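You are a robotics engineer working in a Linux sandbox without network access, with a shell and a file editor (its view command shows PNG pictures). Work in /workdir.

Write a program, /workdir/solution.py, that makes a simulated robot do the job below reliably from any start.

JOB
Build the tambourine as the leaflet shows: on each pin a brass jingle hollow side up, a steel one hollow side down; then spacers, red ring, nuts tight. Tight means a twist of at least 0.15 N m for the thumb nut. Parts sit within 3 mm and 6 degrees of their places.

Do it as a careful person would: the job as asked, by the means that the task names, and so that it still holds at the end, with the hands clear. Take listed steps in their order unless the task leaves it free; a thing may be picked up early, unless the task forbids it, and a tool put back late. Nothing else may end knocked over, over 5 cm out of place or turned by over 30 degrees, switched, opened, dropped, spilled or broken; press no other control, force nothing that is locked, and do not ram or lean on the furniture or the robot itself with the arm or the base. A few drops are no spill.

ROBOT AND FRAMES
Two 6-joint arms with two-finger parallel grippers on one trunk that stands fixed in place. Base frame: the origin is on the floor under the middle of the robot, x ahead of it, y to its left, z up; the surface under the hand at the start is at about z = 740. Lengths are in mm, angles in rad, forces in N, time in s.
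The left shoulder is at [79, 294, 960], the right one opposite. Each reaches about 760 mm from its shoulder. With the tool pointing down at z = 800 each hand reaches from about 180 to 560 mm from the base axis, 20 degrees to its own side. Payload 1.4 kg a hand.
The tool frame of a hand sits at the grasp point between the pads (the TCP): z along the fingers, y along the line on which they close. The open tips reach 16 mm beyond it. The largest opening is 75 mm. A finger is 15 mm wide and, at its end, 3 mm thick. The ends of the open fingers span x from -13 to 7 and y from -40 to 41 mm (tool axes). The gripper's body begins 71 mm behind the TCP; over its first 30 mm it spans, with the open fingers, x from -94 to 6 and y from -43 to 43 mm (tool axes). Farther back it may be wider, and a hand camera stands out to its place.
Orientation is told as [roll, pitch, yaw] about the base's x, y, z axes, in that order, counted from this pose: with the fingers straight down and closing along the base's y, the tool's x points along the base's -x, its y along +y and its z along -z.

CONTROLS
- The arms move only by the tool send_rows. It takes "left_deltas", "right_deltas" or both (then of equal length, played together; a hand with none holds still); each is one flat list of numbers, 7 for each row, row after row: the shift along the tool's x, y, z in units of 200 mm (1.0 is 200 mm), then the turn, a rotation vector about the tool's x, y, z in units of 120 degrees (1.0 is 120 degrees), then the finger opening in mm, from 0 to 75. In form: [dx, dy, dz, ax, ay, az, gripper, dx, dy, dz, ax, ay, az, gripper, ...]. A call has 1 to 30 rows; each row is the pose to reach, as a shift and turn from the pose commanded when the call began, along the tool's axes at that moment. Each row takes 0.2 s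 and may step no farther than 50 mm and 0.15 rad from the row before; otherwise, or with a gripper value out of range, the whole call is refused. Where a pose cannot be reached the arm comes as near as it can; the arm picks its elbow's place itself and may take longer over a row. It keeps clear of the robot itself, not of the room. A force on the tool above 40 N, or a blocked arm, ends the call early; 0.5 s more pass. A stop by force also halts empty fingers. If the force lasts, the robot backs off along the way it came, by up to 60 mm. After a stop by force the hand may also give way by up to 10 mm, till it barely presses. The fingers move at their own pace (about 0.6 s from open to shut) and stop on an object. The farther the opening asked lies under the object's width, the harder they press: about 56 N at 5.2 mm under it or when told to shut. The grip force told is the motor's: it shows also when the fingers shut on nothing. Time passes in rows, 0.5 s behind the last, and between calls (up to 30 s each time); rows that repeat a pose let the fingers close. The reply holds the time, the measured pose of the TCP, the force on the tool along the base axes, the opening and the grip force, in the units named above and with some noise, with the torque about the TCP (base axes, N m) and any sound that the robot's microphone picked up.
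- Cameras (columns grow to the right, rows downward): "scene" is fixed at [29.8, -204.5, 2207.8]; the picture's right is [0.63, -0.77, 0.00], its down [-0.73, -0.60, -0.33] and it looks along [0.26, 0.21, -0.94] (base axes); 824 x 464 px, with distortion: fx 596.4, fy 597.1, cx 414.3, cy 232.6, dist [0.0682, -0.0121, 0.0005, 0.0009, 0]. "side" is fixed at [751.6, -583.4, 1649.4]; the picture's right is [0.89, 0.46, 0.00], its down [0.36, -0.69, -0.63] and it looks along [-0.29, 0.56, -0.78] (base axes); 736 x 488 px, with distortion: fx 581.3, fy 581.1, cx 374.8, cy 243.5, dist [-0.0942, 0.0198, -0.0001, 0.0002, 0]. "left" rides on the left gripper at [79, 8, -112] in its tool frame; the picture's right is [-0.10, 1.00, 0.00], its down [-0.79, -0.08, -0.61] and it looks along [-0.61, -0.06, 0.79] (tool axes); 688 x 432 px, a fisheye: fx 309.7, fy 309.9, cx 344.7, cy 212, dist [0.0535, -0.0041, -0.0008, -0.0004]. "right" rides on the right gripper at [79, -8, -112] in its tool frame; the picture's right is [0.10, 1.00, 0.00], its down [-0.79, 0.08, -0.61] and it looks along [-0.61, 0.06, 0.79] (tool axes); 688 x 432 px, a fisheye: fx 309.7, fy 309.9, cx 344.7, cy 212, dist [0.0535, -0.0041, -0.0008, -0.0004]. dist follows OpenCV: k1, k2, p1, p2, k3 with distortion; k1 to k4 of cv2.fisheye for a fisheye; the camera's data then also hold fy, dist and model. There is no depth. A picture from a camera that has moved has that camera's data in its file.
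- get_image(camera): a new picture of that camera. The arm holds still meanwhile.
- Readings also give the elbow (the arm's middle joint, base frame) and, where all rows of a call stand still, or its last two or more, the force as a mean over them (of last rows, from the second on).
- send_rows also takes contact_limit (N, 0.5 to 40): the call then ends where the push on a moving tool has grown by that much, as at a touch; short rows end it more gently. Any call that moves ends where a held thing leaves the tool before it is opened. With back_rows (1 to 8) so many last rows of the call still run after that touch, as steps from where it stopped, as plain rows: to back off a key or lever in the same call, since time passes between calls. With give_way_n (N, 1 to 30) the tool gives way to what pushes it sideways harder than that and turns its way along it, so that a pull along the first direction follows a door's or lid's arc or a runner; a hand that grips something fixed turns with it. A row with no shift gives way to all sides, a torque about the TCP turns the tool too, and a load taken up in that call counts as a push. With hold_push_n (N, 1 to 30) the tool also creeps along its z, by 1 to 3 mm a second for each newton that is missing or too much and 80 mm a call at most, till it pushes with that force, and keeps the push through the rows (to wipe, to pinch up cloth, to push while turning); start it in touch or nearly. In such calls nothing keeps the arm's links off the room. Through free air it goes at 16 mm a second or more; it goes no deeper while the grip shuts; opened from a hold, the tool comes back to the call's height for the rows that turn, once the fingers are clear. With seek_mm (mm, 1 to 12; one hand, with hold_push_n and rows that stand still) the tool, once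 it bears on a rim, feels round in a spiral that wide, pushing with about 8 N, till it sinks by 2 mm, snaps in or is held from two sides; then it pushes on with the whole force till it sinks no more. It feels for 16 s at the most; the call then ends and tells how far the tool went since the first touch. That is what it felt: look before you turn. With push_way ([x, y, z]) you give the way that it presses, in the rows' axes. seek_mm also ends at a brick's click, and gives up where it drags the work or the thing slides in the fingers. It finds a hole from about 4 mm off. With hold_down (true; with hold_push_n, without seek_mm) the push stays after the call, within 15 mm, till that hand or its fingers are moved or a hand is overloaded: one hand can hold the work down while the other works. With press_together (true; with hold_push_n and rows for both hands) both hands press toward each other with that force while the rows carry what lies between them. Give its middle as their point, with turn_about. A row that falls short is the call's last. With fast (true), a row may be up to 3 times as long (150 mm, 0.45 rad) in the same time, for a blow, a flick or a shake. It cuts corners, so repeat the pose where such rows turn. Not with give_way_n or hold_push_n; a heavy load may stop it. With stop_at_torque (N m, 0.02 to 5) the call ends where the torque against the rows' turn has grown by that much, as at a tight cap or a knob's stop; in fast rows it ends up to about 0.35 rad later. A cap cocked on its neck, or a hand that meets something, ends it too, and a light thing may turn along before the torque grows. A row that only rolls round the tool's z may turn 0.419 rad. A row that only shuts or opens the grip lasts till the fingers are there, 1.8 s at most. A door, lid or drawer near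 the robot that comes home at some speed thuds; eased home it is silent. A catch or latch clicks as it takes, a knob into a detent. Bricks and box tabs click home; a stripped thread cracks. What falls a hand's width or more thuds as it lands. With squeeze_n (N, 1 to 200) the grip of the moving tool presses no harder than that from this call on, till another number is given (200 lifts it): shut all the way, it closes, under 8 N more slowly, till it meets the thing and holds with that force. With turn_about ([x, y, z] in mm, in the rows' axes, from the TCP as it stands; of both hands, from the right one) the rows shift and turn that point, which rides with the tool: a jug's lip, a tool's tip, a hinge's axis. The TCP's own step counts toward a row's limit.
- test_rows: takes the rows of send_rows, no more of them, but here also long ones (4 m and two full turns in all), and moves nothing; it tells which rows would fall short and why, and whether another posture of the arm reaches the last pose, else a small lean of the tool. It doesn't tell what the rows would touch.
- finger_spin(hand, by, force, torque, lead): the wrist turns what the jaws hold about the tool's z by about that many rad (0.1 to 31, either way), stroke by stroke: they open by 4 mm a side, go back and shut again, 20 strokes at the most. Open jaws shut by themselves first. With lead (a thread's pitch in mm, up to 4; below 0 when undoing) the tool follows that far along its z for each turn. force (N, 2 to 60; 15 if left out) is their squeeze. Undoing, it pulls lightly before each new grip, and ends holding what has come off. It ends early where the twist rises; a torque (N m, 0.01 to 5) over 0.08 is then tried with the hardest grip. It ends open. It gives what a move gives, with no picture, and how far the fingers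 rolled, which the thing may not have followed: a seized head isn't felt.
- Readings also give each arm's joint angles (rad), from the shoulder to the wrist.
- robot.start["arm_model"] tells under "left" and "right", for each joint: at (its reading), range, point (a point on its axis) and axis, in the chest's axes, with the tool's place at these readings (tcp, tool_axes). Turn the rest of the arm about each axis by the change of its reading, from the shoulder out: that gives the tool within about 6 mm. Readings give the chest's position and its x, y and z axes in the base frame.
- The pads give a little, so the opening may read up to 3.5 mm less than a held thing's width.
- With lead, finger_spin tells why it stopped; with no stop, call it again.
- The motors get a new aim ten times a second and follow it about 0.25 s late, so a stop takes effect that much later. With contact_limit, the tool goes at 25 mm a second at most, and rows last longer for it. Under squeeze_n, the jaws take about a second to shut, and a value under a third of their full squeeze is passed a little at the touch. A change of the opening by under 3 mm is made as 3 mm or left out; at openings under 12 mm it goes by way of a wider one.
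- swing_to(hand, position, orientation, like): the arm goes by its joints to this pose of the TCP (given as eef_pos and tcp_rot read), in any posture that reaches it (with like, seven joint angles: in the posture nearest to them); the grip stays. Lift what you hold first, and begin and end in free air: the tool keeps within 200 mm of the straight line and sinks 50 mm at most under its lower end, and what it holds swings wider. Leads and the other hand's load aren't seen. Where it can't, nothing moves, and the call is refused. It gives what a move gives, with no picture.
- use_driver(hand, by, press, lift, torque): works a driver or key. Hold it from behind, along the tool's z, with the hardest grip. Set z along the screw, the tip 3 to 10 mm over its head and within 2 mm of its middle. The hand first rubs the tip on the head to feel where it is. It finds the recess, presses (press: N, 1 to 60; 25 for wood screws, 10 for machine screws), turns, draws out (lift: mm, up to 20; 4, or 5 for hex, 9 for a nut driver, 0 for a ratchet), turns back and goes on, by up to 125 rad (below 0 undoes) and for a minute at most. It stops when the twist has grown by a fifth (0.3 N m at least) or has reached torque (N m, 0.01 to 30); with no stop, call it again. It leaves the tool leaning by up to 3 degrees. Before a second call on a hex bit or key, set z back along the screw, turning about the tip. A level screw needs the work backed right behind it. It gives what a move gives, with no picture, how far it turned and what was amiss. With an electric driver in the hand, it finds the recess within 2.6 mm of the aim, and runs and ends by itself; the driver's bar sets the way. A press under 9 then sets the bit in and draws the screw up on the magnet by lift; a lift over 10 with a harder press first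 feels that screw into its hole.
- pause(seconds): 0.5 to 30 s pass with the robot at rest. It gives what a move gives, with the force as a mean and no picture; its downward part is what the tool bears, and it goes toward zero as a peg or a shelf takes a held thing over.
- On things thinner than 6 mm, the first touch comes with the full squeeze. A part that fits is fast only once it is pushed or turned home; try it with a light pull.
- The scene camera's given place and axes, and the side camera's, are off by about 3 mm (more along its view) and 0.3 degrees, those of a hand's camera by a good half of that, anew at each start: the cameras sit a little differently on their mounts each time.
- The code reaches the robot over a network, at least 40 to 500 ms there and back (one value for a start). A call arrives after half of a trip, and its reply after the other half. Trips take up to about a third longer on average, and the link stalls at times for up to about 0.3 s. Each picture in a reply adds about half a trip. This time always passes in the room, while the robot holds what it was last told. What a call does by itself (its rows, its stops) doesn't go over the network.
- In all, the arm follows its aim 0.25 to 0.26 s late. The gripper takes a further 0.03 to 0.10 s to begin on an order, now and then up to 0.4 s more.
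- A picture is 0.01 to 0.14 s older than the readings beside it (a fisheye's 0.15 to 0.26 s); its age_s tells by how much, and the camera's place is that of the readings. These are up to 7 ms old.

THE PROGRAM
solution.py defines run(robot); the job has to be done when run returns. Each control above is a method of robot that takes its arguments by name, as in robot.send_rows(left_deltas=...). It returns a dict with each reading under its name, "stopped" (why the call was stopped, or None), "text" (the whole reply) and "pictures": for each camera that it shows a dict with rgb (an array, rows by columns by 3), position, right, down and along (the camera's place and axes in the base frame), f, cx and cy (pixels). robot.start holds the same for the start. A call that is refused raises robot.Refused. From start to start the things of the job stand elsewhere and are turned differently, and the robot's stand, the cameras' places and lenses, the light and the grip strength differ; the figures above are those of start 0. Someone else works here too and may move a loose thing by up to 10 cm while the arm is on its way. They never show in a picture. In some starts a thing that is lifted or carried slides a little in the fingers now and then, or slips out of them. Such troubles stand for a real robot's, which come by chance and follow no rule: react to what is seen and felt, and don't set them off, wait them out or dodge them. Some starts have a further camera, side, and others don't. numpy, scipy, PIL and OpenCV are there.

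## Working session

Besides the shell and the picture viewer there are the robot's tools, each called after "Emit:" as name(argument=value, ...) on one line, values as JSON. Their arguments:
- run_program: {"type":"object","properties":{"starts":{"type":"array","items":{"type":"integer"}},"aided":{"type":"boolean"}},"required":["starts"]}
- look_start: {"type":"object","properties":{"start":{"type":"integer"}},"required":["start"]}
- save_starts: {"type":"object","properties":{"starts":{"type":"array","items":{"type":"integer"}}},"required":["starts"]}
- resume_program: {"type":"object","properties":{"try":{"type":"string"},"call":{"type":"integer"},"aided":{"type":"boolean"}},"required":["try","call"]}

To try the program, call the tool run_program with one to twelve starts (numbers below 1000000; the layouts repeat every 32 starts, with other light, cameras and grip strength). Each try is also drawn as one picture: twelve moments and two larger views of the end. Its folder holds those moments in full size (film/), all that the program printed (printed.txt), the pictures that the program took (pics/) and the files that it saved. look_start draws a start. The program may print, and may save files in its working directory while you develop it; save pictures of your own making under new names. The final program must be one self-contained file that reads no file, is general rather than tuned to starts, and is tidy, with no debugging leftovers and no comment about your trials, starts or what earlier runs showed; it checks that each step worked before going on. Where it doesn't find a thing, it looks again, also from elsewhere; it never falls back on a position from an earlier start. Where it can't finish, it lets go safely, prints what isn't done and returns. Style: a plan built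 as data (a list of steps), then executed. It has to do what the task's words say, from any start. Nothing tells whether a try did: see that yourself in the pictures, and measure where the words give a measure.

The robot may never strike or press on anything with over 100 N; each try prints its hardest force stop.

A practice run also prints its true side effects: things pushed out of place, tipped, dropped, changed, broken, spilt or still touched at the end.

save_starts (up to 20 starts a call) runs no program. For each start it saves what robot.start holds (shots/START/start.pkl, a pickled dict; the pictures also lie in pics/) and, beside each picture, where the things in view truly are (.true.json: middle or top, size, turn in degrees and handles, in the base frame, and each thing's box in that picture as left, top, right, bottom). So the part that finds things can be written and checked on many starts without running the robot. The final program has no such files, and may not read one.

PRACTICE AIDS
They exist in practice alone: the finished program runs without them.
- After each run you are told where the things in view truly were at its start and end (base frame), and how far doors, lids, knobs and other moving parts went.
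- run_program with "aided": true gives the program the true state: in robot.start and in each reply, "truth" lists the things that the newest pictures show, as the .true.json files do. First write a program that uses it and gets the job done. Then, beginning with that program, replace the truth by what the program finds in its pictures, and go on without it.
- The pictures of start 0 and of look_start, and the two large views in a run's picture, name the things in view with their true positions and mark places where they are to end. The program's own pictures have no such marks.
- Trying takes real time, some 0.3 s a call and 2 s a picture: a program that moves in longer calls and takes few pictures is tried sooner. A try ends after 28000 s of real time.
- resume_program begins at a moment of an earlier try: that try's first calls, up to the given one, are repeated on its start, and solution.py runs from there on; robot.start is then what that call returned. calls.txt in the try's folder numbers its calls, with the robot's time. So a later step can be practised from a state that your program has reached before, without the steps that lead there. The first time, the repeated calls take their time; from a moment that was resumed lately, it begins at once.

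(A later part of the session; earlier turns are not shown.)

Emit:
run_program(starts=[0,1,2,3,5,7,9,10,11], aided=true)

```text
start 0: the program ran to its end; ended at 185 s after 68 calls; force stops 0; side effects: none; picture: runs/040_start0/film.png
truly, at the start (base frame, mm): pin ring middle [399.0, 110.0, 763.0], turned -120.0 degrees; top ring middle [689.0, 389.0, 745.0], turned -73.0 degrees; brass jingle middle [337.0, -103.0, 761.0], turned -88.0 degrees; steel jingle middle [493.0, -99.0, 761.0], turned -88.0 degrees; brass jingle middle [339.0, -181.0, 761.0], turned -88.0 degrees; steel jingle middle [495.0, -177.0, 761.0], turned -88.0 degrees; brass jingle middle [341.0, -259.0, 761.0], turned -88.0 degrees; steel jingle middle [497.0, -255.0, 761.0], turned -88.0 degrees; brass jingle middle [415.0, -101.0, 761.0], turned -88.0 degrees; steel jingle middle [571.0, -97.0, 761.0], turned -88.0 degrees; brass jingle middle [417.0, -179.0, 761.0], turned -88.0 degrees; steel jingle middle [573.0, -175.0, 761.0], turned -88.0 degrees; brass jingle middle [419.0, -257.0, 761.0], turned -88.0 degrees; steel jingle middle [575.0, -253.0, 761.0], turned -88.0 degrees; spacer middle [245.0, 353.0, 748.0], turned -161.0 degrees; spacer middle [564.0, 167.0, 748.0], turned -102.0 degrees
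truly, at the end (base frame, mm): pin ring middle [333.0, 56.0, 763.0], turned 163.0 degrees; top ring middle [689.0, 389.0, 745.0], turned -73.0 degrees; brass jingle middle [337.0, -103.0, 761.0], turned -88.0 degrees; steel jingle middle [493.0, -99.0, 761.0], turned -88.0 degrees; brass jingle middle [339.0, -181.0, 761.0], turned -88.0 degrees; steel jingle middle [495.0, -177.0, 761.0], turned -88.0 degrees; brass jingle middle [341.0, -259.0, 761.0], turned -88.0 degrees; steel jingle middle [497.0, -255.0, 761.0], turned -88.0 degrees; brass jingle middle [415.0, -101.0, 761.0], turned -88.0 degrees; steel jingle middle [571.0, -97.0, 761.0], turned -88.0 degrees; brass jingle middle [417.0, -179.0, 761.0], turned -88.0 degrees; steel jingle middle [573.0, -175.0, 761.0], turned -88.0 degrees; brass jingle middle [419.0, -257.0, 761.0], turned -88.0 degrees; steel jingle middle [575.0, -253.0, 761.0], turned -88.0 degrees; spacer middle [245.0, 353.0, 748.0], turned -161.0 degrees; spacer middle [564.0, 167.0, 748.0], turned -102.0 degrees

start 1: the program ran to its end; ended at 504 s after 211 calls; force stops 0; side effects: none; picture: runs/040_start1/film.png
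truly, at the start (base frame, mm): pin ring middle [561.0, -21.0, 763.0], turned -10.0 degrees; top ring middle [519.0, 276.0, 745.0], turned 81.0 degrees; brass jingle middle [423.0, -196.0, 761.0], turned -93.0 degrees; steel jingle middle [579.0, -205.0, 761.0], turned -93.0 degrees; brass jingle middle [418.0, -274.0, 761.0], turned -93.0 degrees; steel jingle middle [574.0, -283.0, 761.0], turned -93.0 degrees; brass jingle middle [414.0, -352.0, 761.0], turned -93.0 degrees; steel jingle middle [569.0, -361.0, 761.0], turned -93.0 degrees; brass jingle middle [501.0, -201.0, 761.0], turned -93.0 degrees; steel jingle middle [656.0, -210.0, 761.0], turned -93.0 degrees; brass jingle middle [496.0, -278.0, 761.0], turned -93.0 degrees; steel jingle middle [652.0, -288.0, 761.0], turned -93.0 degrees; brass jingle middle [491.0, -356.0, 761.0], turned -93.0 degrees; steel jingle middle [647.0, -365.0, 761.0], turned -93.0 degrees; spacer middle [284.0, -81.0, 748.0], turned 76.0 degrees; spacer middle [417.0, 76.0, 748.0], turned 139.0 degrees
truly, at the end (base frame, mm): pin ring middle [341.0, 55.0, 763.0], turned 42.0 degrees; top ring middle [516.0, 271.0, 745.0], turned 78.0 degrees; brass jingle middle [423.0, -196.0, 761.0], turned -93.0 degrees; steel jingle middle [579.0, -205.0, 761.0], turned -93.0 degrees; brass jingle middle [418.0, -274.0, 761.0], turned -93.0 degrees; steel jingle middle [574.0, -283.0, 761.0], turned -93.0 degrees; brass jingle middle [414.0, -352.0, 761.0], turned -93.0 degrees; steel jingle middle [569.0, -361.0, 761.0], turned -93.0 degrees; brass jingle middle [501.0, -201.0, 761.0], turned -93.0 degrees; steel jingle middle [656.0, -210.0, 761.0], turned -93.0 degrees; brass jingle middle [496.0, -278.0, 761.0], turned -93.0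 degrees; steel jingle middle [652.0, -288.0, 761.0], turned -93.0 degrees; brass jingle middle [491.0, -356.0, 761.0], turned -93.0 degrees; steel jingle middle [647.0, -365.0, 761.0], turned -93.0 degrees; spacer middle [284.0, -81.0, 748.0], turned 76.0 degrees; spacer middle [309.0, 219.0, 748.0], turned 152.0 degrees

start 2: the program ran to its end; ended at 520 s after 213 calls; force stops 0; side effects: none; picture: runs/040_start2/film.png
truly, at the start (base frame, mm): pin ring middle [494.0, 112.0, 763.0], turned -9.0 degrees; top ring middle [581.0, 373.0, 745.0], turned -96.0 degrees; brass jingle middle [369.0, -65.0, 761.0], turned -102.0 degrees; steel jingle middle [521.0, -98.0, 761.0], turned -102.0 degrees; brass jingle middle [352.0, -141.0, 761.0], turned -102.0 degrees; steel jingle middle [504.0, -174.0, 761.0], turned -102.0 degrees; brass jingle middle [335.0, -217.0, 761.0], turned -102.0 degrees; steel jingle middle [488.0, -250.0, 761.0], turned -102.0 degrees; brass jingle middle [445.0, -81.0, 761.0], turned -102.0 degrees; steel jingle middle [597.0, -115.0, 761.0], turned -102.0 degrees; brass jingle middle [428.0, -158.0, 761.0], turned -102.0 degrees; steel jingle middle [581.0, -191.0, 761.0], turned -102.0 degrees; brass jingle middle [412.0, -234.0, 761.0], turned -102.0 degrees; steel jingle middle [564.0, -267.0, 761.0], turned -102.0 degrees; spacer middle [640.0, 123.0, 748.0], turned 95.0 degrees; spacer middle [302.0, 196.0, 748.0], turned -15.0 degrees
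truly, at the end (base frame, mm): pin ring middle [345.0, 87.0, 763.0], turned 41.0 degrees; top ring middle [581.0, 373.0, 745.0], turned -96.0 degrees; brass jingle middle [369.0, -65.0, 761.0], turned -102.0 degrees; steel jingle middle [521.0, -98.0, 761.0], turned -102.0 degrees; brass jingle middle [352.0, -141.0, 761.0], turned -102.0 degrees; steel jingle middle [504.0, -174.0, 761.0], turned -102.0 degrees; brass jingle middle [335.0, -217.0, 761.0], turned -102.0 degrees; steel jingle middle [488.0, -250.0, 761.0], turned -102.0 degrees; brass jingle middle [445.0, -81.0, 761.0], turned -102.0 degrees; steel jingle middle [597.0, -115.0, 761.0], turned -102.0 degrees; brass jingle middle [428.0, -158.0, 761.0], turned -102.0 degrees; steel jingle middle [581.0, -191.0, 761.0], turned -102.0 degrees; brass jingle middle [412.0, -234.0, 761.0], turned -102.0 degrees; steel jingle middle [564.0, -267.0, 761.0], turned -102.0 degrees; spacer middle [640.0, 123.0, 748.0], turned 95.0 degrees; spacer middle [377.0, 255.0, 748.0], turned -1.0 degrees

start 3: the program ran to its end; ended at 727 s after 264 calls; force stops 0; side effects: none; picture: runs/040_start3/film.png
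truly, at the start (base frame, mm): pin ring middle [638.0, 25.0, 763.0], turned -167.0 degrees; top ring middle [557.0, 334.0, 745.0], turned -94.0 degrees; brass jingle middle [397.0, -148.0, 761.0], turned -92.0 degrees; steel jingle middle [553.0, -153.0, 761.0], turned -92.0 degrees; brass jingle middle [394.0, -226.0, 761.0], turned -92.0 degrees; steel jingle middle [550.0, -231.0, 761.0], turned -92.0 degrees; brass jingle middle [392.0, -304.0, 761.0], turned -92.0 degrees; steel jingle middle [548.0, -309.0, 761.0], turned -92.0 degrees; brass jingle middle [475.0, -151.0, 761.0], turned -92.0 degrees; steel jingle middle [631.0, -155.0, 761.0], turned -92.0 degrees; brass jingle middle [472.0, -229.0, 761.0], turned -92.0 degrees; steel jingle middle [628.0, -233.0, 761.0], turned -92.0 degrees; brass jingle middle [470.0, -307.0, 761.0], turned -92.0 degrees; steel jingle middle [626.0, -311.0, 761.0], turned -92.0 degrees; spacer middle [480.0, 162.0, 748.0], turned -149.0 degrees; spacer middle [483.0, -57.0, 748.0], turned -69.0 degrees
truly, at the end (base frame, mm): pin ring middle [335.0, 44.0, 763.0], turned 160.0 degrees; top ring middle [557.0, 334.0, 745.0], turned -94.0 degrees; brass jingle middle [389.0, -158.0, 761.0], turned -90.0 degrees; steel jingle middle [545.0, -159.0, 761.0], turned -91.0 degrees; brass jingle middle [388.0, -236.0, 761.0], turned -88.0 degrees; steel jingle middle [544.0, -237.0, 761.0], turned -91.0 degrees; brass jingle middle [391.0, 110.0, 755.0], turned -151.0 degrees; steel jingle middle [543.0, -315.0, 761.0], turned -91.0 degrees; brass jingle middle [467.0, -159.0, 761.0], turned -91.0 degrees; steel jingle middle [623.0, -160.0, 761.0], turned -91.0 degrees; brass jingle middle [466.0, -236.0, 761.0], turned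 -91.0 degrees; steel jingle middle [622.0, -238.0, 761.0], turned -91.0 degrees; brass jingle middle [465.0, -314.0, 761.0], turned -91.0 degrees; steel jingle middle [621.0, -316.0, 761.0], turned -90.0 degrees; spacer middle [480.0, 162.0, 748.0], turned -149.0 degrees; spacer middle [483.0, -57.0, 748.0], turned -69.0 degrees
brass jingle: the fingers missed the brass jingle
brass jingle: the fingers are held up beside the brass jingle
brass jingle: the right hand stopped: stopped in row 3 (right hand): the held thing left the tool; the commanded pose is now the measured one

start 5: the program ran to its end; ended at 345 s after 126 calls; force stops 0; side effects: none; picture: runs/040_start5/film.png
truly, at the start (base frame, mm): pin ring middle [586.0, -29.0, 763.0], turned -89.0 degrees; top ring middle [578.0, 245.0, 745.0], turned -95.0 degrees; brass jingle middle [386.0, -254.0, 761.0], turned -76.0 degrees; steel jingle middle [537.0, -215.0, 761.0], turned -76.0 degrees; brass jingle middle [406.0, -329.0, 761.0], turned -76.0 degrees; steel jingle middle [557.0, -290.0, 761.0], turned -76.0 degrees; brass jingle middle [425.0, -405.0, 761.0], turned -76.0 degrees; steel jingle middle [576.0, -366.0, 761.0], turned -76.0 degrees; brass jingle middle [462.0, -234.0, 761.0], turned -76.0 degrees; steel jingle middle [613.0, -195.0, 761.0], turned -76.0 degrees; brass jingle middle [481.0, -310.0, 761.0], turned -76.0 degrees; steel jingle middle [632.0, -271.0, 761.0], turned -76.0 degrees; brass jingle middle [501.0, -385.0, 761.0], turned -76.0 degrees; steel jingle middle [652.0, -346.0, 761.0], turned -76.0 degrees; spacer middle [431.0, 304.0, 748.0], turned -47.0 degrees; spacer middle [270.0, 252.0, 748.0], turned 117.0 degrees
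truly, at the end (base frame, mm): pin ring middle [335.0, 45.0, 763.0], turned -90.0 degrees; top ring middle [578.0, 245.0, 745.0], turned -95.0 degrees; brass jingle middle [386.0, -254.0, 761.0], turned -75.0 degrees; steel jingle middle [463.0, -108.0, 743.0], turned 86.0 degrees; brass jingle middle [406.0, -330.0, 761.0], turned -75.0 degrees; steel jingle middle [557.0, -290.0, 761.0], turned -75.0 degrees; brass jingle middle [425.0, -405.0, 761.0], turned -75.0 degrees; steel jingle middle [576.0, -366.0, 761.0], turned -75.0 degrees; brass jingle middle [462.0, -234.0, 761.0], turned -75.0 degrees; steel jingle middle [613.0, -195.0, 761.0], turned -75.0 degrees; brass jingle middle [482.0, -310.0, 761.0], turned -75.0 degrees; steel jingle middle [632.0, -271.0, 761.0], turned -75.0 degrees; brass jingle middle [501.0, -385.0, 761.0], turned -75.0 degrees; steel jingle middle [652.0, -346.0, 761.0], turned -75.0 degrees; spacer middle [431.0, 304.0, 748.0], turned -47.0 degrees; spacer middle [270.0, 252.0, 748.0], turned 117.0 degrees
move the pin ring within reach of both hands: the nut is not where it was seen

start 7: the program ran to its end; ended at 271 s after 107 calls; force stops 0; side effects: none; picture: runs/040_start7/film.png
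truly, at the start (base frame, mm): pin ring middle [514.0, 117.0, 763.0], turned 152.0 degrees; top ring middle [669.0, 435.0, 745.0], turned 101.0 degrees; brass jingle middle [400.0, -180.0, 761.0], turned -82.0 degrees; steel jingle middle [555.0, -159.0, 761.0], turned -82.0 degrees; brass jingle middle [411.0, -257.0, 761.0], turned -82.0 degrees; steel jingle middle [565.0, -236.0, 761.0], turned -82.0 degrees; brass jingle middle [421.0, -334.0, 761.0], turned -82.0 degrees; steel jingle middle [576.0, -313.0, 761.0], turned -82.0 degrees; brass jingle middle [477.0, -169.0, 761.0], turned -82.0 degrees; steel jingle middle [632.0, -148.0, 761.0], turned -82.0 degrees; brass jingle middle [488.0, -247.0, 761.0], turned -82.0 degrees; steel jingle middle [643.0, -226.0, 761.0], turned -82.0 degrees; brass jingle middle [498.0, -324.0, 761.0], turned -82.0 degrees; steel jingle middle [653.0, -303.0, 761.0], turned -82.0 degrees; spacer middle [612.0, -49.0, 748.0], turned 174.0 degrees; spacer middle [438.0, 450.0, 748.0], turned 155.0 degrees
truly, at the end (base frame, mm): pin ring middle [349.0, 42.0, 763.0], turned 158.0 degrees; top ring middle [669.0, 435.0, 745.0], turned 101.0 degrees; brass jingle middle [400.0, -180.0, 761.0], turned -82.0 degrees; steel jingle middle [555.0, -159.0, 761.0], turned -82.0 degrees; brass jingle middle [318.0, -277.0, 743.0], turned -86.0 degrees; steel jingle middle [565.0, -236.0, 761.0], turned -82.0 degrees; brass jingle middle [422.0, -335.0, 761.0], turned -82.0 degrees; steel jingle middle [576.0, -313.0, 761.0], turned -82.0 degrees; brass jingle middle [477.0, -169.0, 761.0], turned -82.0 degrees; steel jingle middle [632.0, -148.0, 761.0], turned -82.0 degrees; brass jingle middle [488.0, -247.0, 761.0], turned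 -82.0 degrees; steel jingle middle [642.0, -226.0, 761.0], turned -82.0 degrees; brass jingle middle [498.0, -324.0, 761.0], turned -82.0 degrees; steel jingle middle [653.0, -303.0, 761.0], turned -82.0 degrees; spacer middle [612.0, -49.0, 748.0], turned 174.0 degrees; spacer middle [438.0, 450.0, 748.0], turned 155.0 degrees
move the pin ring within reach of both hands: the left hand stopped: stopped in row 16 (left hand): the held thing left the tool; the commanded pose is now the measured one

start 9: the program ran to its end; ended at 334 s after 126 calls; force stops 0; side effects: none; picture: runs/040_start9/film.png
truly, at the start (base frame, mm): pin ring middle [501.0, 57.0, 763.0], turned 70.0 degrees; top ring middle [530.0, 453.0, 745.0], turned 58.0 degrees; brass jingle middle [357.0, -144.0, 761.0], turned -92.0 degrees; steel jingle middle [513.0, -149.0, 761.0], turned -92.0 degrees; brass jingle middle [354.0, -222.0, 761.0], turned -92.0 degrees; steel jingle middle [510.0, -227.0, 761.0], turned -92.0 degrees; brass jingle middle [352.0, -300.0, 761.0], turned -92.0 degrees; steel jingle middle [508.0, -305.0, 761.0], turned -92.0 degrees; brass jingle middle [435.0, -147.0, 761.0], turned -92.0 degrees; steel jingle middle [591.0, -152.0, 761.0], turned -92.0 degrees; brass jingle middle [432.0, -225.0, 761.0], turned -92.0 degrees; steel jingle middle [588.0, -230.0, 761.0], turned -92.0 degrees; brass jingle middle [430.0, -302.0, 761.0], turned -92.0 degrees; steel jingle middle [586.0, -308.0, 761.0], turned -92.0 degrees; spacer middle [603.0, 275.0, 748.0], turned -51.0 degrees; spacer middle [332.0, 138.0, 748.0], turned 15.0 degrees
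truly, at the end (base frame, mm): pin ring middle [345.0, 47.0, 763.0], turned 44.0 degrees; top ring middle [530.0, 453.0, 745.0], turned 58.0 degrees; brass jingle middle [357.0, -144.0, 761.0], turned -92.0 degrees; steel jingle middle [513.0, -149.0, 761.0], turned -92.0 degrees; brass jingle middle [354.0, -222.0, 761.0], turned -92.0 degrees; steel jingle middle [510.0, -227.0, 761.0], turned -92.0 degrees; brass jingle middle [352.0, -300.0, 761.0], turned -92.0 degrees; steel jingle middle [488.0, -388.0, 743.0], turned 157.0 degrees; brass jingle middle [435.0, -147.0, 761.0], turned -92.0 degrees; steel jingle middle [591.0, -152.0, 761.0], turned -92.0 degrees; brass jingle middle [432.0, -225.0, 761.0], turned -92.0 degrees; steel jingle middle [588.0, -230.0, 761.0], turned -92.0 degrees; brass jingle middle [430.0, -302.0, 761.0], turned -92.0 degrees; steel jingle middle [586.0, -308.0, 761.0], turned -92.0 degrees; spacer middle [603.0, 275.0, 748.0], turned -51.0 degrees; spacer middle [339.0, 238.0, 748.0], turned 34.0 degrees

start 10: the program ran to its end; ended at 431 s after 185 calls; force stops 0; side effects: none; picture: runs/040_start10/film.png
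truly, at the start (base frame, mm): pin ring middle [548.0, 149.0, 763.0], turned -94.0 degrees; top ring middle [676.0, 505.0, 745.0], turned -156.0 degrees; brass jingle middle [378.0, -28.0, 761.0], turned -102.0 degrees; steel jingle middle [530.0, -60.0, 761.0], turned -102.0 degrees; brass jingle middle [362.0, -104.0, 761.0], turned -102.0 degrees; steel jingle middle [514.0, -136.0, 761.0], turned -102.0 degrees; brass jingle middle [346.0, -181.0, 761.0], turned -102.0 degrees; steel jingle middle [498.0, -213.0, 761.0], turned -102.0 degrees; brass jingle middle [454.0, -44.0, 761.0], turned -102.0 degrees; steel jingle middle [607.0, -76.0, 761.0], turned -102.0 degrees; brass jingle middle [438.0, -120.0, 761.0], turned -102.0 degrees; steel jingle middle [591.0, -152.0, 761.0], turned -102.0 degrees; brass jingle middle [422.0, -197.0, 761.0], turned -102.0 degrees; steel jingle middle [575.0, -228.0, 761.0], turned -102.0 degrees; spacer middle [474.0, 498.0, 748.0], turned 12.0 degrees; spacer middle [497.0, 325.0, 748.0], turned -171.0 degrees
truly, at the end (base frame, mm): pin ring middle [337.0, 121.0, 763.0], turned -77.0 degrees; top ring middle [676.0, 505.0, 745.0], turned -156.0 degrees; brass jingle middle [378.0, -28.0, 761.0], turned -102.0 degrees; steel jingle middle [530.0, -60.0, 761.0], turned -102.0 degrees; brass jingle middle [362.0, -104.0, 761.0], turned -102.0 degrees; steel jingle middle [514.0, -136.0, 761.0], turned -102.0 degrees; brass jingle middle [346.0, -181.0, 761.0], turned -102.0 degrees; steel jingle middle [498.0, -213.0, 761.0], turned -102.0 degrees; brass jingle middle [454.0, -44.0, 761.0], turned -102.0 degrees; steel jingle middle [607.0, -76.0, 761.0], turned -102.0 degrees; brass jingle middle [438.0, -120.0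, 761.0], turned -102.0 degrees; steel jingle middle [591.0, -152.0, 761.0], turned -102.0 degrees; brass jingle middle [422.0, -197.0, 761.0], turned -102.0 degrees; steel jingle middle [575.0, -228.0, 761.0], turned -102.0 degrees; spacer middle [474.0, 498.0, 748.0], turned 12.0 degrees; spacer middle [490.0, 326.0, 748.0], turned -170.0 degrees

start 11: the program ran to its end; ended at 511 s after 222 calls; force stops 0; side effects: none; picture: runs/040_start11/film.png
truly, at the start (base frame, mm): pin ring middle [551.0, 22.0, 763.0], turned 156.0 degrees; top ring middle [589.0, 294.0, 745.0], turned 88.0 degrees; brass jingle middle [406.0, -185.0, 761.0], turned -104.0 degrees; steel jingle middle [557.0, -224.0, 761.0], turned -104.0 degrees; brass jingle middle [386.0, -261.0, 761.0], turned -104.0 degrees; steel jingle middle [538.0, -300.0, 761.0], turned -104.0 degrees; brass jingle middle [367.0, -337.0, 761.0], turned -104.0 degrees; steel jingle middle [518.0, -375.0, 761.0], turned -104.0 degrees; brass jingle middle [481.0, -205.0, 761.0], turned -104.0 degrees; steel jingle middle [632.0, -243.0, 761.0], turned -104.0 degrees; brass jingle middle [462.0, -280.0, 761.0], turned -104.0 degrees; steel jingle middle [613.0, -319.0, 761.0], turned -104.0 degrees; brass jingle middle [443.0, -356.0, 761.0], turned -104.0 degrees; steel jingle middle [594.0, -394.0, 761.0], turned -104.0 degrees; spacer middle [357.0, 145.0, 748.0], turned -49.0 degrees; spacer middle [297.0, 155.0, 748.0], turned -118.0 degrees
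truly, at the end (base frame, mm): pin ring middle [337.0, 1.0, 763.0], turned 155.0 degrees; top ring middle [589.0, 294.0, 745.0], turned 88.0 degrees; brass jingle middle [406.0, -185.0, 761.0], turned -104.0 degrees; steel jingle middle [557.0, -224.0, 761.0], turned -104.0 degrees; brass jingle middle [386.0, -261.0, 761.0], turned -104.0 degrees; steel jingle middle [538.0, -300.0, 761.0], turned -104.0 degrees; brass jingle middle [367.0, -337.0, 761.0], turned -104.0 degrees; steel jingle middle [518.0, -375.0, 761.0], turned -104.0 degrees; brass jingle middle [481.0, -205.0, 761.0], turned -104.0 degrees; steel jingle middle [632.0, -243.0, 761.0], turned -104.0 degrees; brass jingle middle [462.0, -280.0, 761.0], turned -104.0 degrees; steel jingle middle [613.0, -319.0, 761.0], turned -104.0 degrees; brass jingle middle [443.0, -356.0, 761.0], turned -104.0 degrees; steel jingle middle [594.0, -394.0, 761.0], turned -104.0 degrees; spacer middle [357.0, 145.0, 748.0], turned -49.0 degrees; spacer middle [425.0, 9.0, 760.0], turned 177.0 degrees
```

```bash
cd /workdir; ls; wc -l src/*.py; ls runs | tail -30
```

```text
__pycache__
build.sh
dev
pics
runs
shots
solution.py
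src
start0
   116 src/10_geometry.py
    37 src/15_parts.py
    90 src/20_view.py
    85 src/25_spot.py
   332 src/30_fit.py
   122 src/35_fallen.py
   368 src/40_arm.py
   300 src/50_bench.py
   573 src/60_job.py
   265 src/70_rings.py
   137 src/80_nuts.py
   102 src/90_plan.py
  2527 total
033_start9
034_start4
035_start4
036_start9
037_start3
038_start0
038_start1
038_start2
038_start7
039_start0
039_start1
039_start10
039_start102
039_start11
039_start15
039_start17
039_start2
039_start21
039_start3
039_start7
039_start9
040_start0
040_start1
040_start10
040_start11
040_start2
040_start3
040_start5
040_start7
040_start9
```

```bash
cd /workdir; cat dev/y5.py; cat dev/xc.py; cat dev/xr.py
```

```text
def which(robot):
    d=lambda n:norm(np.subtract(pickle.load(open(f'/workdir/shots/{n}/start.pkl','rb'))['left_eef_pos'],robot.start['left_eef_pos']))
    return min(range(32),key=d)
def neg(l): return l._replace(pose=Pose(l.pose.t,tilted(-l.pose.R[:,2])))
def cheat(J,pose):
    return Pose(at_height(pose.t,TABLE+(9.5 if J.expected>0 else 5)),tilted(J.expected*UP))
Job.cheat=cheat
def roll(J,lying):
    arm=min(J.arms,key=lambda arm:J.easiest_grasp(arm,lying)[0]); J.fetch(arm,lying); return J.put_down(arm,[J.ring.t])
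def near(J,kind):
    arm=J.left if 'jingle' not in kind else J.right
    J.fetch(arm,J.next_part(arm,kind)); l=J.put_down(arm,[J.ring.t])
    if l: J.forget(kind,l.pose.t); J.astray[kind]+=1
    return J.inspect(kind,J.lost_at)
def camera_test(J):
    arm=J.left; points,room=J.room(); c=np.abs(norm(points[...,:2]-arm.shoulder[:2],axis=2)-520)+20*np.clip(90-room,0,None)+np.abs(points[...,1]-300)*.2
    place=at_height(points[np.unravel_index(c.argmin(),c.shape)],TABLE); f=bearing(place-arm.shoulder)
    for lean in (.7,1.0,1.1,1.2):
        R=attitude(f,lean); p=place+80*ray(f)+45*UP-R@TIPS[0]
        if arm.crowding(arm.joints_for(p,R),20,J.obstacles(p))>1: say('crowded',p); continue
        arm.approach(p,R,grip=20)
        for z in (30,20,10,0,-8):
            arm.dip(TIPS[0],TABLE+z,step=2.5); say('CAM',lean,z,'tip %.1f'%(arm.point(TIPS[0])[2]-TABLE),'corner %.1f'%(arm.point(np.array([93,0,-103.]))[2]-TABLE),'lean %.2f'%lean_of(arm.pose()[1]),arm.force,arm.torque*100)
            if arm.point(TIPS[0])[2]-TABLE>z+7: break
        arm.rise(50)
def run(robot):
    n=which(robot); robot=Counting(robot); J=Job(robot); CAP[0]=900
    for step in PLAN[:4]:
        if not perform(J,step): return
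    save(J,'home'); J.expected=1
    group={0:'nut',1:'nut',2:'nut',3:'brass jingle',5:'steel jingle',7:'brass jingle',9:'steel jingle',10:'spacer',11:'spacer'}[n]; say('GROUP',n,group)
    try:
        l=near(J,group)
        if group=='nut':
            say('UNMAKE'); roll(J,neg(l)); l=J.inspect('nut',J.lost_at)
            if roll(J,neg(l)): J.loose['nut'].pop(); J.astray['nut']+=1
            J.expected=-1; say('RIGHT'); save(J,'wrong'); arm=J.take_for('nut',0); l=J.put_down(arm,[J.ring.t]); J.expected=1; J.inspect('nut',l.pose.t)
        elif group=='spacer':
            say('UNMAKE'); R=J.grasp_attitude(J.left,l,-.6,36)[1]; J.easiest_grasp=lambda *a:(0,R); J.fetch(J.left,l); del J.easiest_grasp
            J.left.held='spacer',Pose(J.left.held[1].t,tilted(attitude(0,.84)[2]))
            J.put_down(J.left,[J.ring.t]); J.loose['spacer'].pop(); J.astray['spacer']+=1
            say('RIGHT'); save(J,'wrong'); perform(J,Step('spacer',Job.slip_on,('spacer',0)))
            camera_test(J)
        else:
            say('UNMAKE'); roll(J,neg(l)); say('RIGHT'); save(J,'wrong'); perform(J,Step(group,Job.slip_on,(group,1)))
    except Trouble as e: say('TROUBLE',e)
    J.give_up(); say('DONE')

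import pickle,traceback,copy,os
LOG=open('log.txt','w'); CLOCK=[0]; CALLS=[0]; CAP=[2800]; RECORDS=[]
def say(*a): print(f'{CLOCK[0]:.0f}',*a,file=LOG,flush=True)
np.set_printoptions(precision=1,suppress=True,linewidth=200)
def plain(x): return dict(t=x.t,R=x.R) if isinstance(x,Pose) else x
def record(**k):
    RECORDS.append({a:plain(b) for a,b in k.items()}); pickle.dump(RECORDS,open('records.pkl','wb'))
def truth_of(v,name,near):
    c=[t for t in (v.truth or []) if t['name']==name]
    return min(c,key=lambda t:gap(t['centre'],near)) if c else None
class Counting:
    def __init__(s,r): s.r=r; s.start=r.start; s.Refused=r.Refused
    def __getattr__(s,n):
        f=getattr(s.r,n)
        def g(*a,**k):
            CALLS[0]+=1
            if CLOCK[0]>CAP[0]: say('CAPPED'); raise TimeoutError()
            return f(*a,**k)
        return g
def freeze(x):
    if isinstance(x,Counting): return ('ROBOT',)
    if isinstance(x,(Pose,View,Chain,Arm,Bench)):
        d=dict(x.__dict__)
        if isinstance(x,View):
            d.pop('colours',None); d.pop('slopes',None) 
            if d['image'].ndim==3:
                d['image']=cv2.imencode('.jpg',d['image'].astype(np.uint8))[1].tobytes(); d['free']=cv2.imencode('.png',d['free'].astype(np.uint8))[1].tobytes(); d['matness']=cv2.imencode('.jpg',np.clip(d['matness']*30+170,0,255).astype(np.uint8))[1].tobytes()
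        return ('OBJ',type(x).__name__,freeze(d))
    if isinstance(x,Counter): return ('CNT',dict(x))
    if isinstance(x,Lying): return ('LYI',[freeze(v) for v in x])
    if isinstance(x,dict): return {k:freeze(v) for k,v in x.items() if k!='arms'}
    if isinstance(x,list): return [freeze(v) for v in x]
    if isinstance(x,Sighting): return ('SIG',[freeze(v) for v in x])
    if isinstance(x,tuple): return ('TUP',[freeze(v) for v in x])
    return x
def thaw(x,robot):
    if isinstance(x,tuple):
        if x[0]=='ROBOT': return robot
        if x[0]=='SIG': return Sighting(*(thaw(v,robot) for v in x[1]))
        if x[0]=='CNT': return Counter(x[1])
        if x[0]=='LYI': return Lying(*(thaw(v,robot) for v in x[1]))
        if x[0]=='TUP': return tuple(thaw(v,robot) for v in x[1])
        o=object.__new__(globals()[x[1]]); o.__dict__.update(thaw(x[2],robot))
        if x[1]=='View':
            if isinstance(o.image,bytes):
                o.image,o.free,o.matness=(cv2.imdecode(np.frombuffer(b,np.uint8),-1) for b in(o.image,o.free,o.matness)); o.matness=(o.matness-170.)/30
            for k in('image','free','matness'): setattr(o,k,getattr(o,k).astype(np.float32))
        return o
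    if isinstance(x,dict): return {k:thaw(v,robot) for k,v in x.items()}
    if isinstance(x,list): return [thaw(v,robot) for v in x]
    return x
def save(J,name):
    pickle.dump((CALLS[0],freeze(J)),open(f'state_{name}.pkl','wb')); say('SAVED',name,'call',CALLS[0])
def load(robot,path):
    CALLS[0],f=pickle.load(open(path,'rb')); return upgrade(thaw(f,robot))
def attempt(f,*a,n=3):
    for k in range(n):
        say('STEP',f.__name__,a,k,'call',CALLS[0])
        try: return f(*a) or True
        except Trouble as e: say('TROUBLE',e)
def upgrade(J):
    for k,v in dict(ring_lost=False,tight=set(),mirages={k:[] for k in LOOKS},astray=Counter(),lost_at=MIDDLE,bosses=[],second_try=False,lifted_from=None).items(): J.__dict__.setdefault(k,v)
    J.arms=(J.left,J.right)
    if ('left','nut') not in getattr(J,'depth_errors',{}): J.depth_errors={(a.side,k):[0.0] for a in J.arms for k in PARTS}
    for a in J.arms:
        for k,v in dict(wall=NEAREST_WALL,midlines=[],rises=[],shunned=[],goal=None).items(): a.__dict__.setdefault(k,v)
    return J
def run(robot):
    robot=Counting(robot); first=0
    s=open('/workdir/dev/from.txt').read().split()
    if s:
        J=load(robot,f'/workdir/runs/{s[0]}/state_{s[1]}.pkl'); first=int(s[2]) if len(s)>2 else int(s[1])
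    else: J=Job(robot)
    last=int(s[3]) if len(s)>3 else 99
    for n,step in enumerate(PLAN):
        if n<first or n>last: continue
        if n==4: save(J,'home')
        if n>0: save(J,n)
        if not perform(J,step):
            J.give_up(); say('GAVE UP',n); return
    say('DONE')
```

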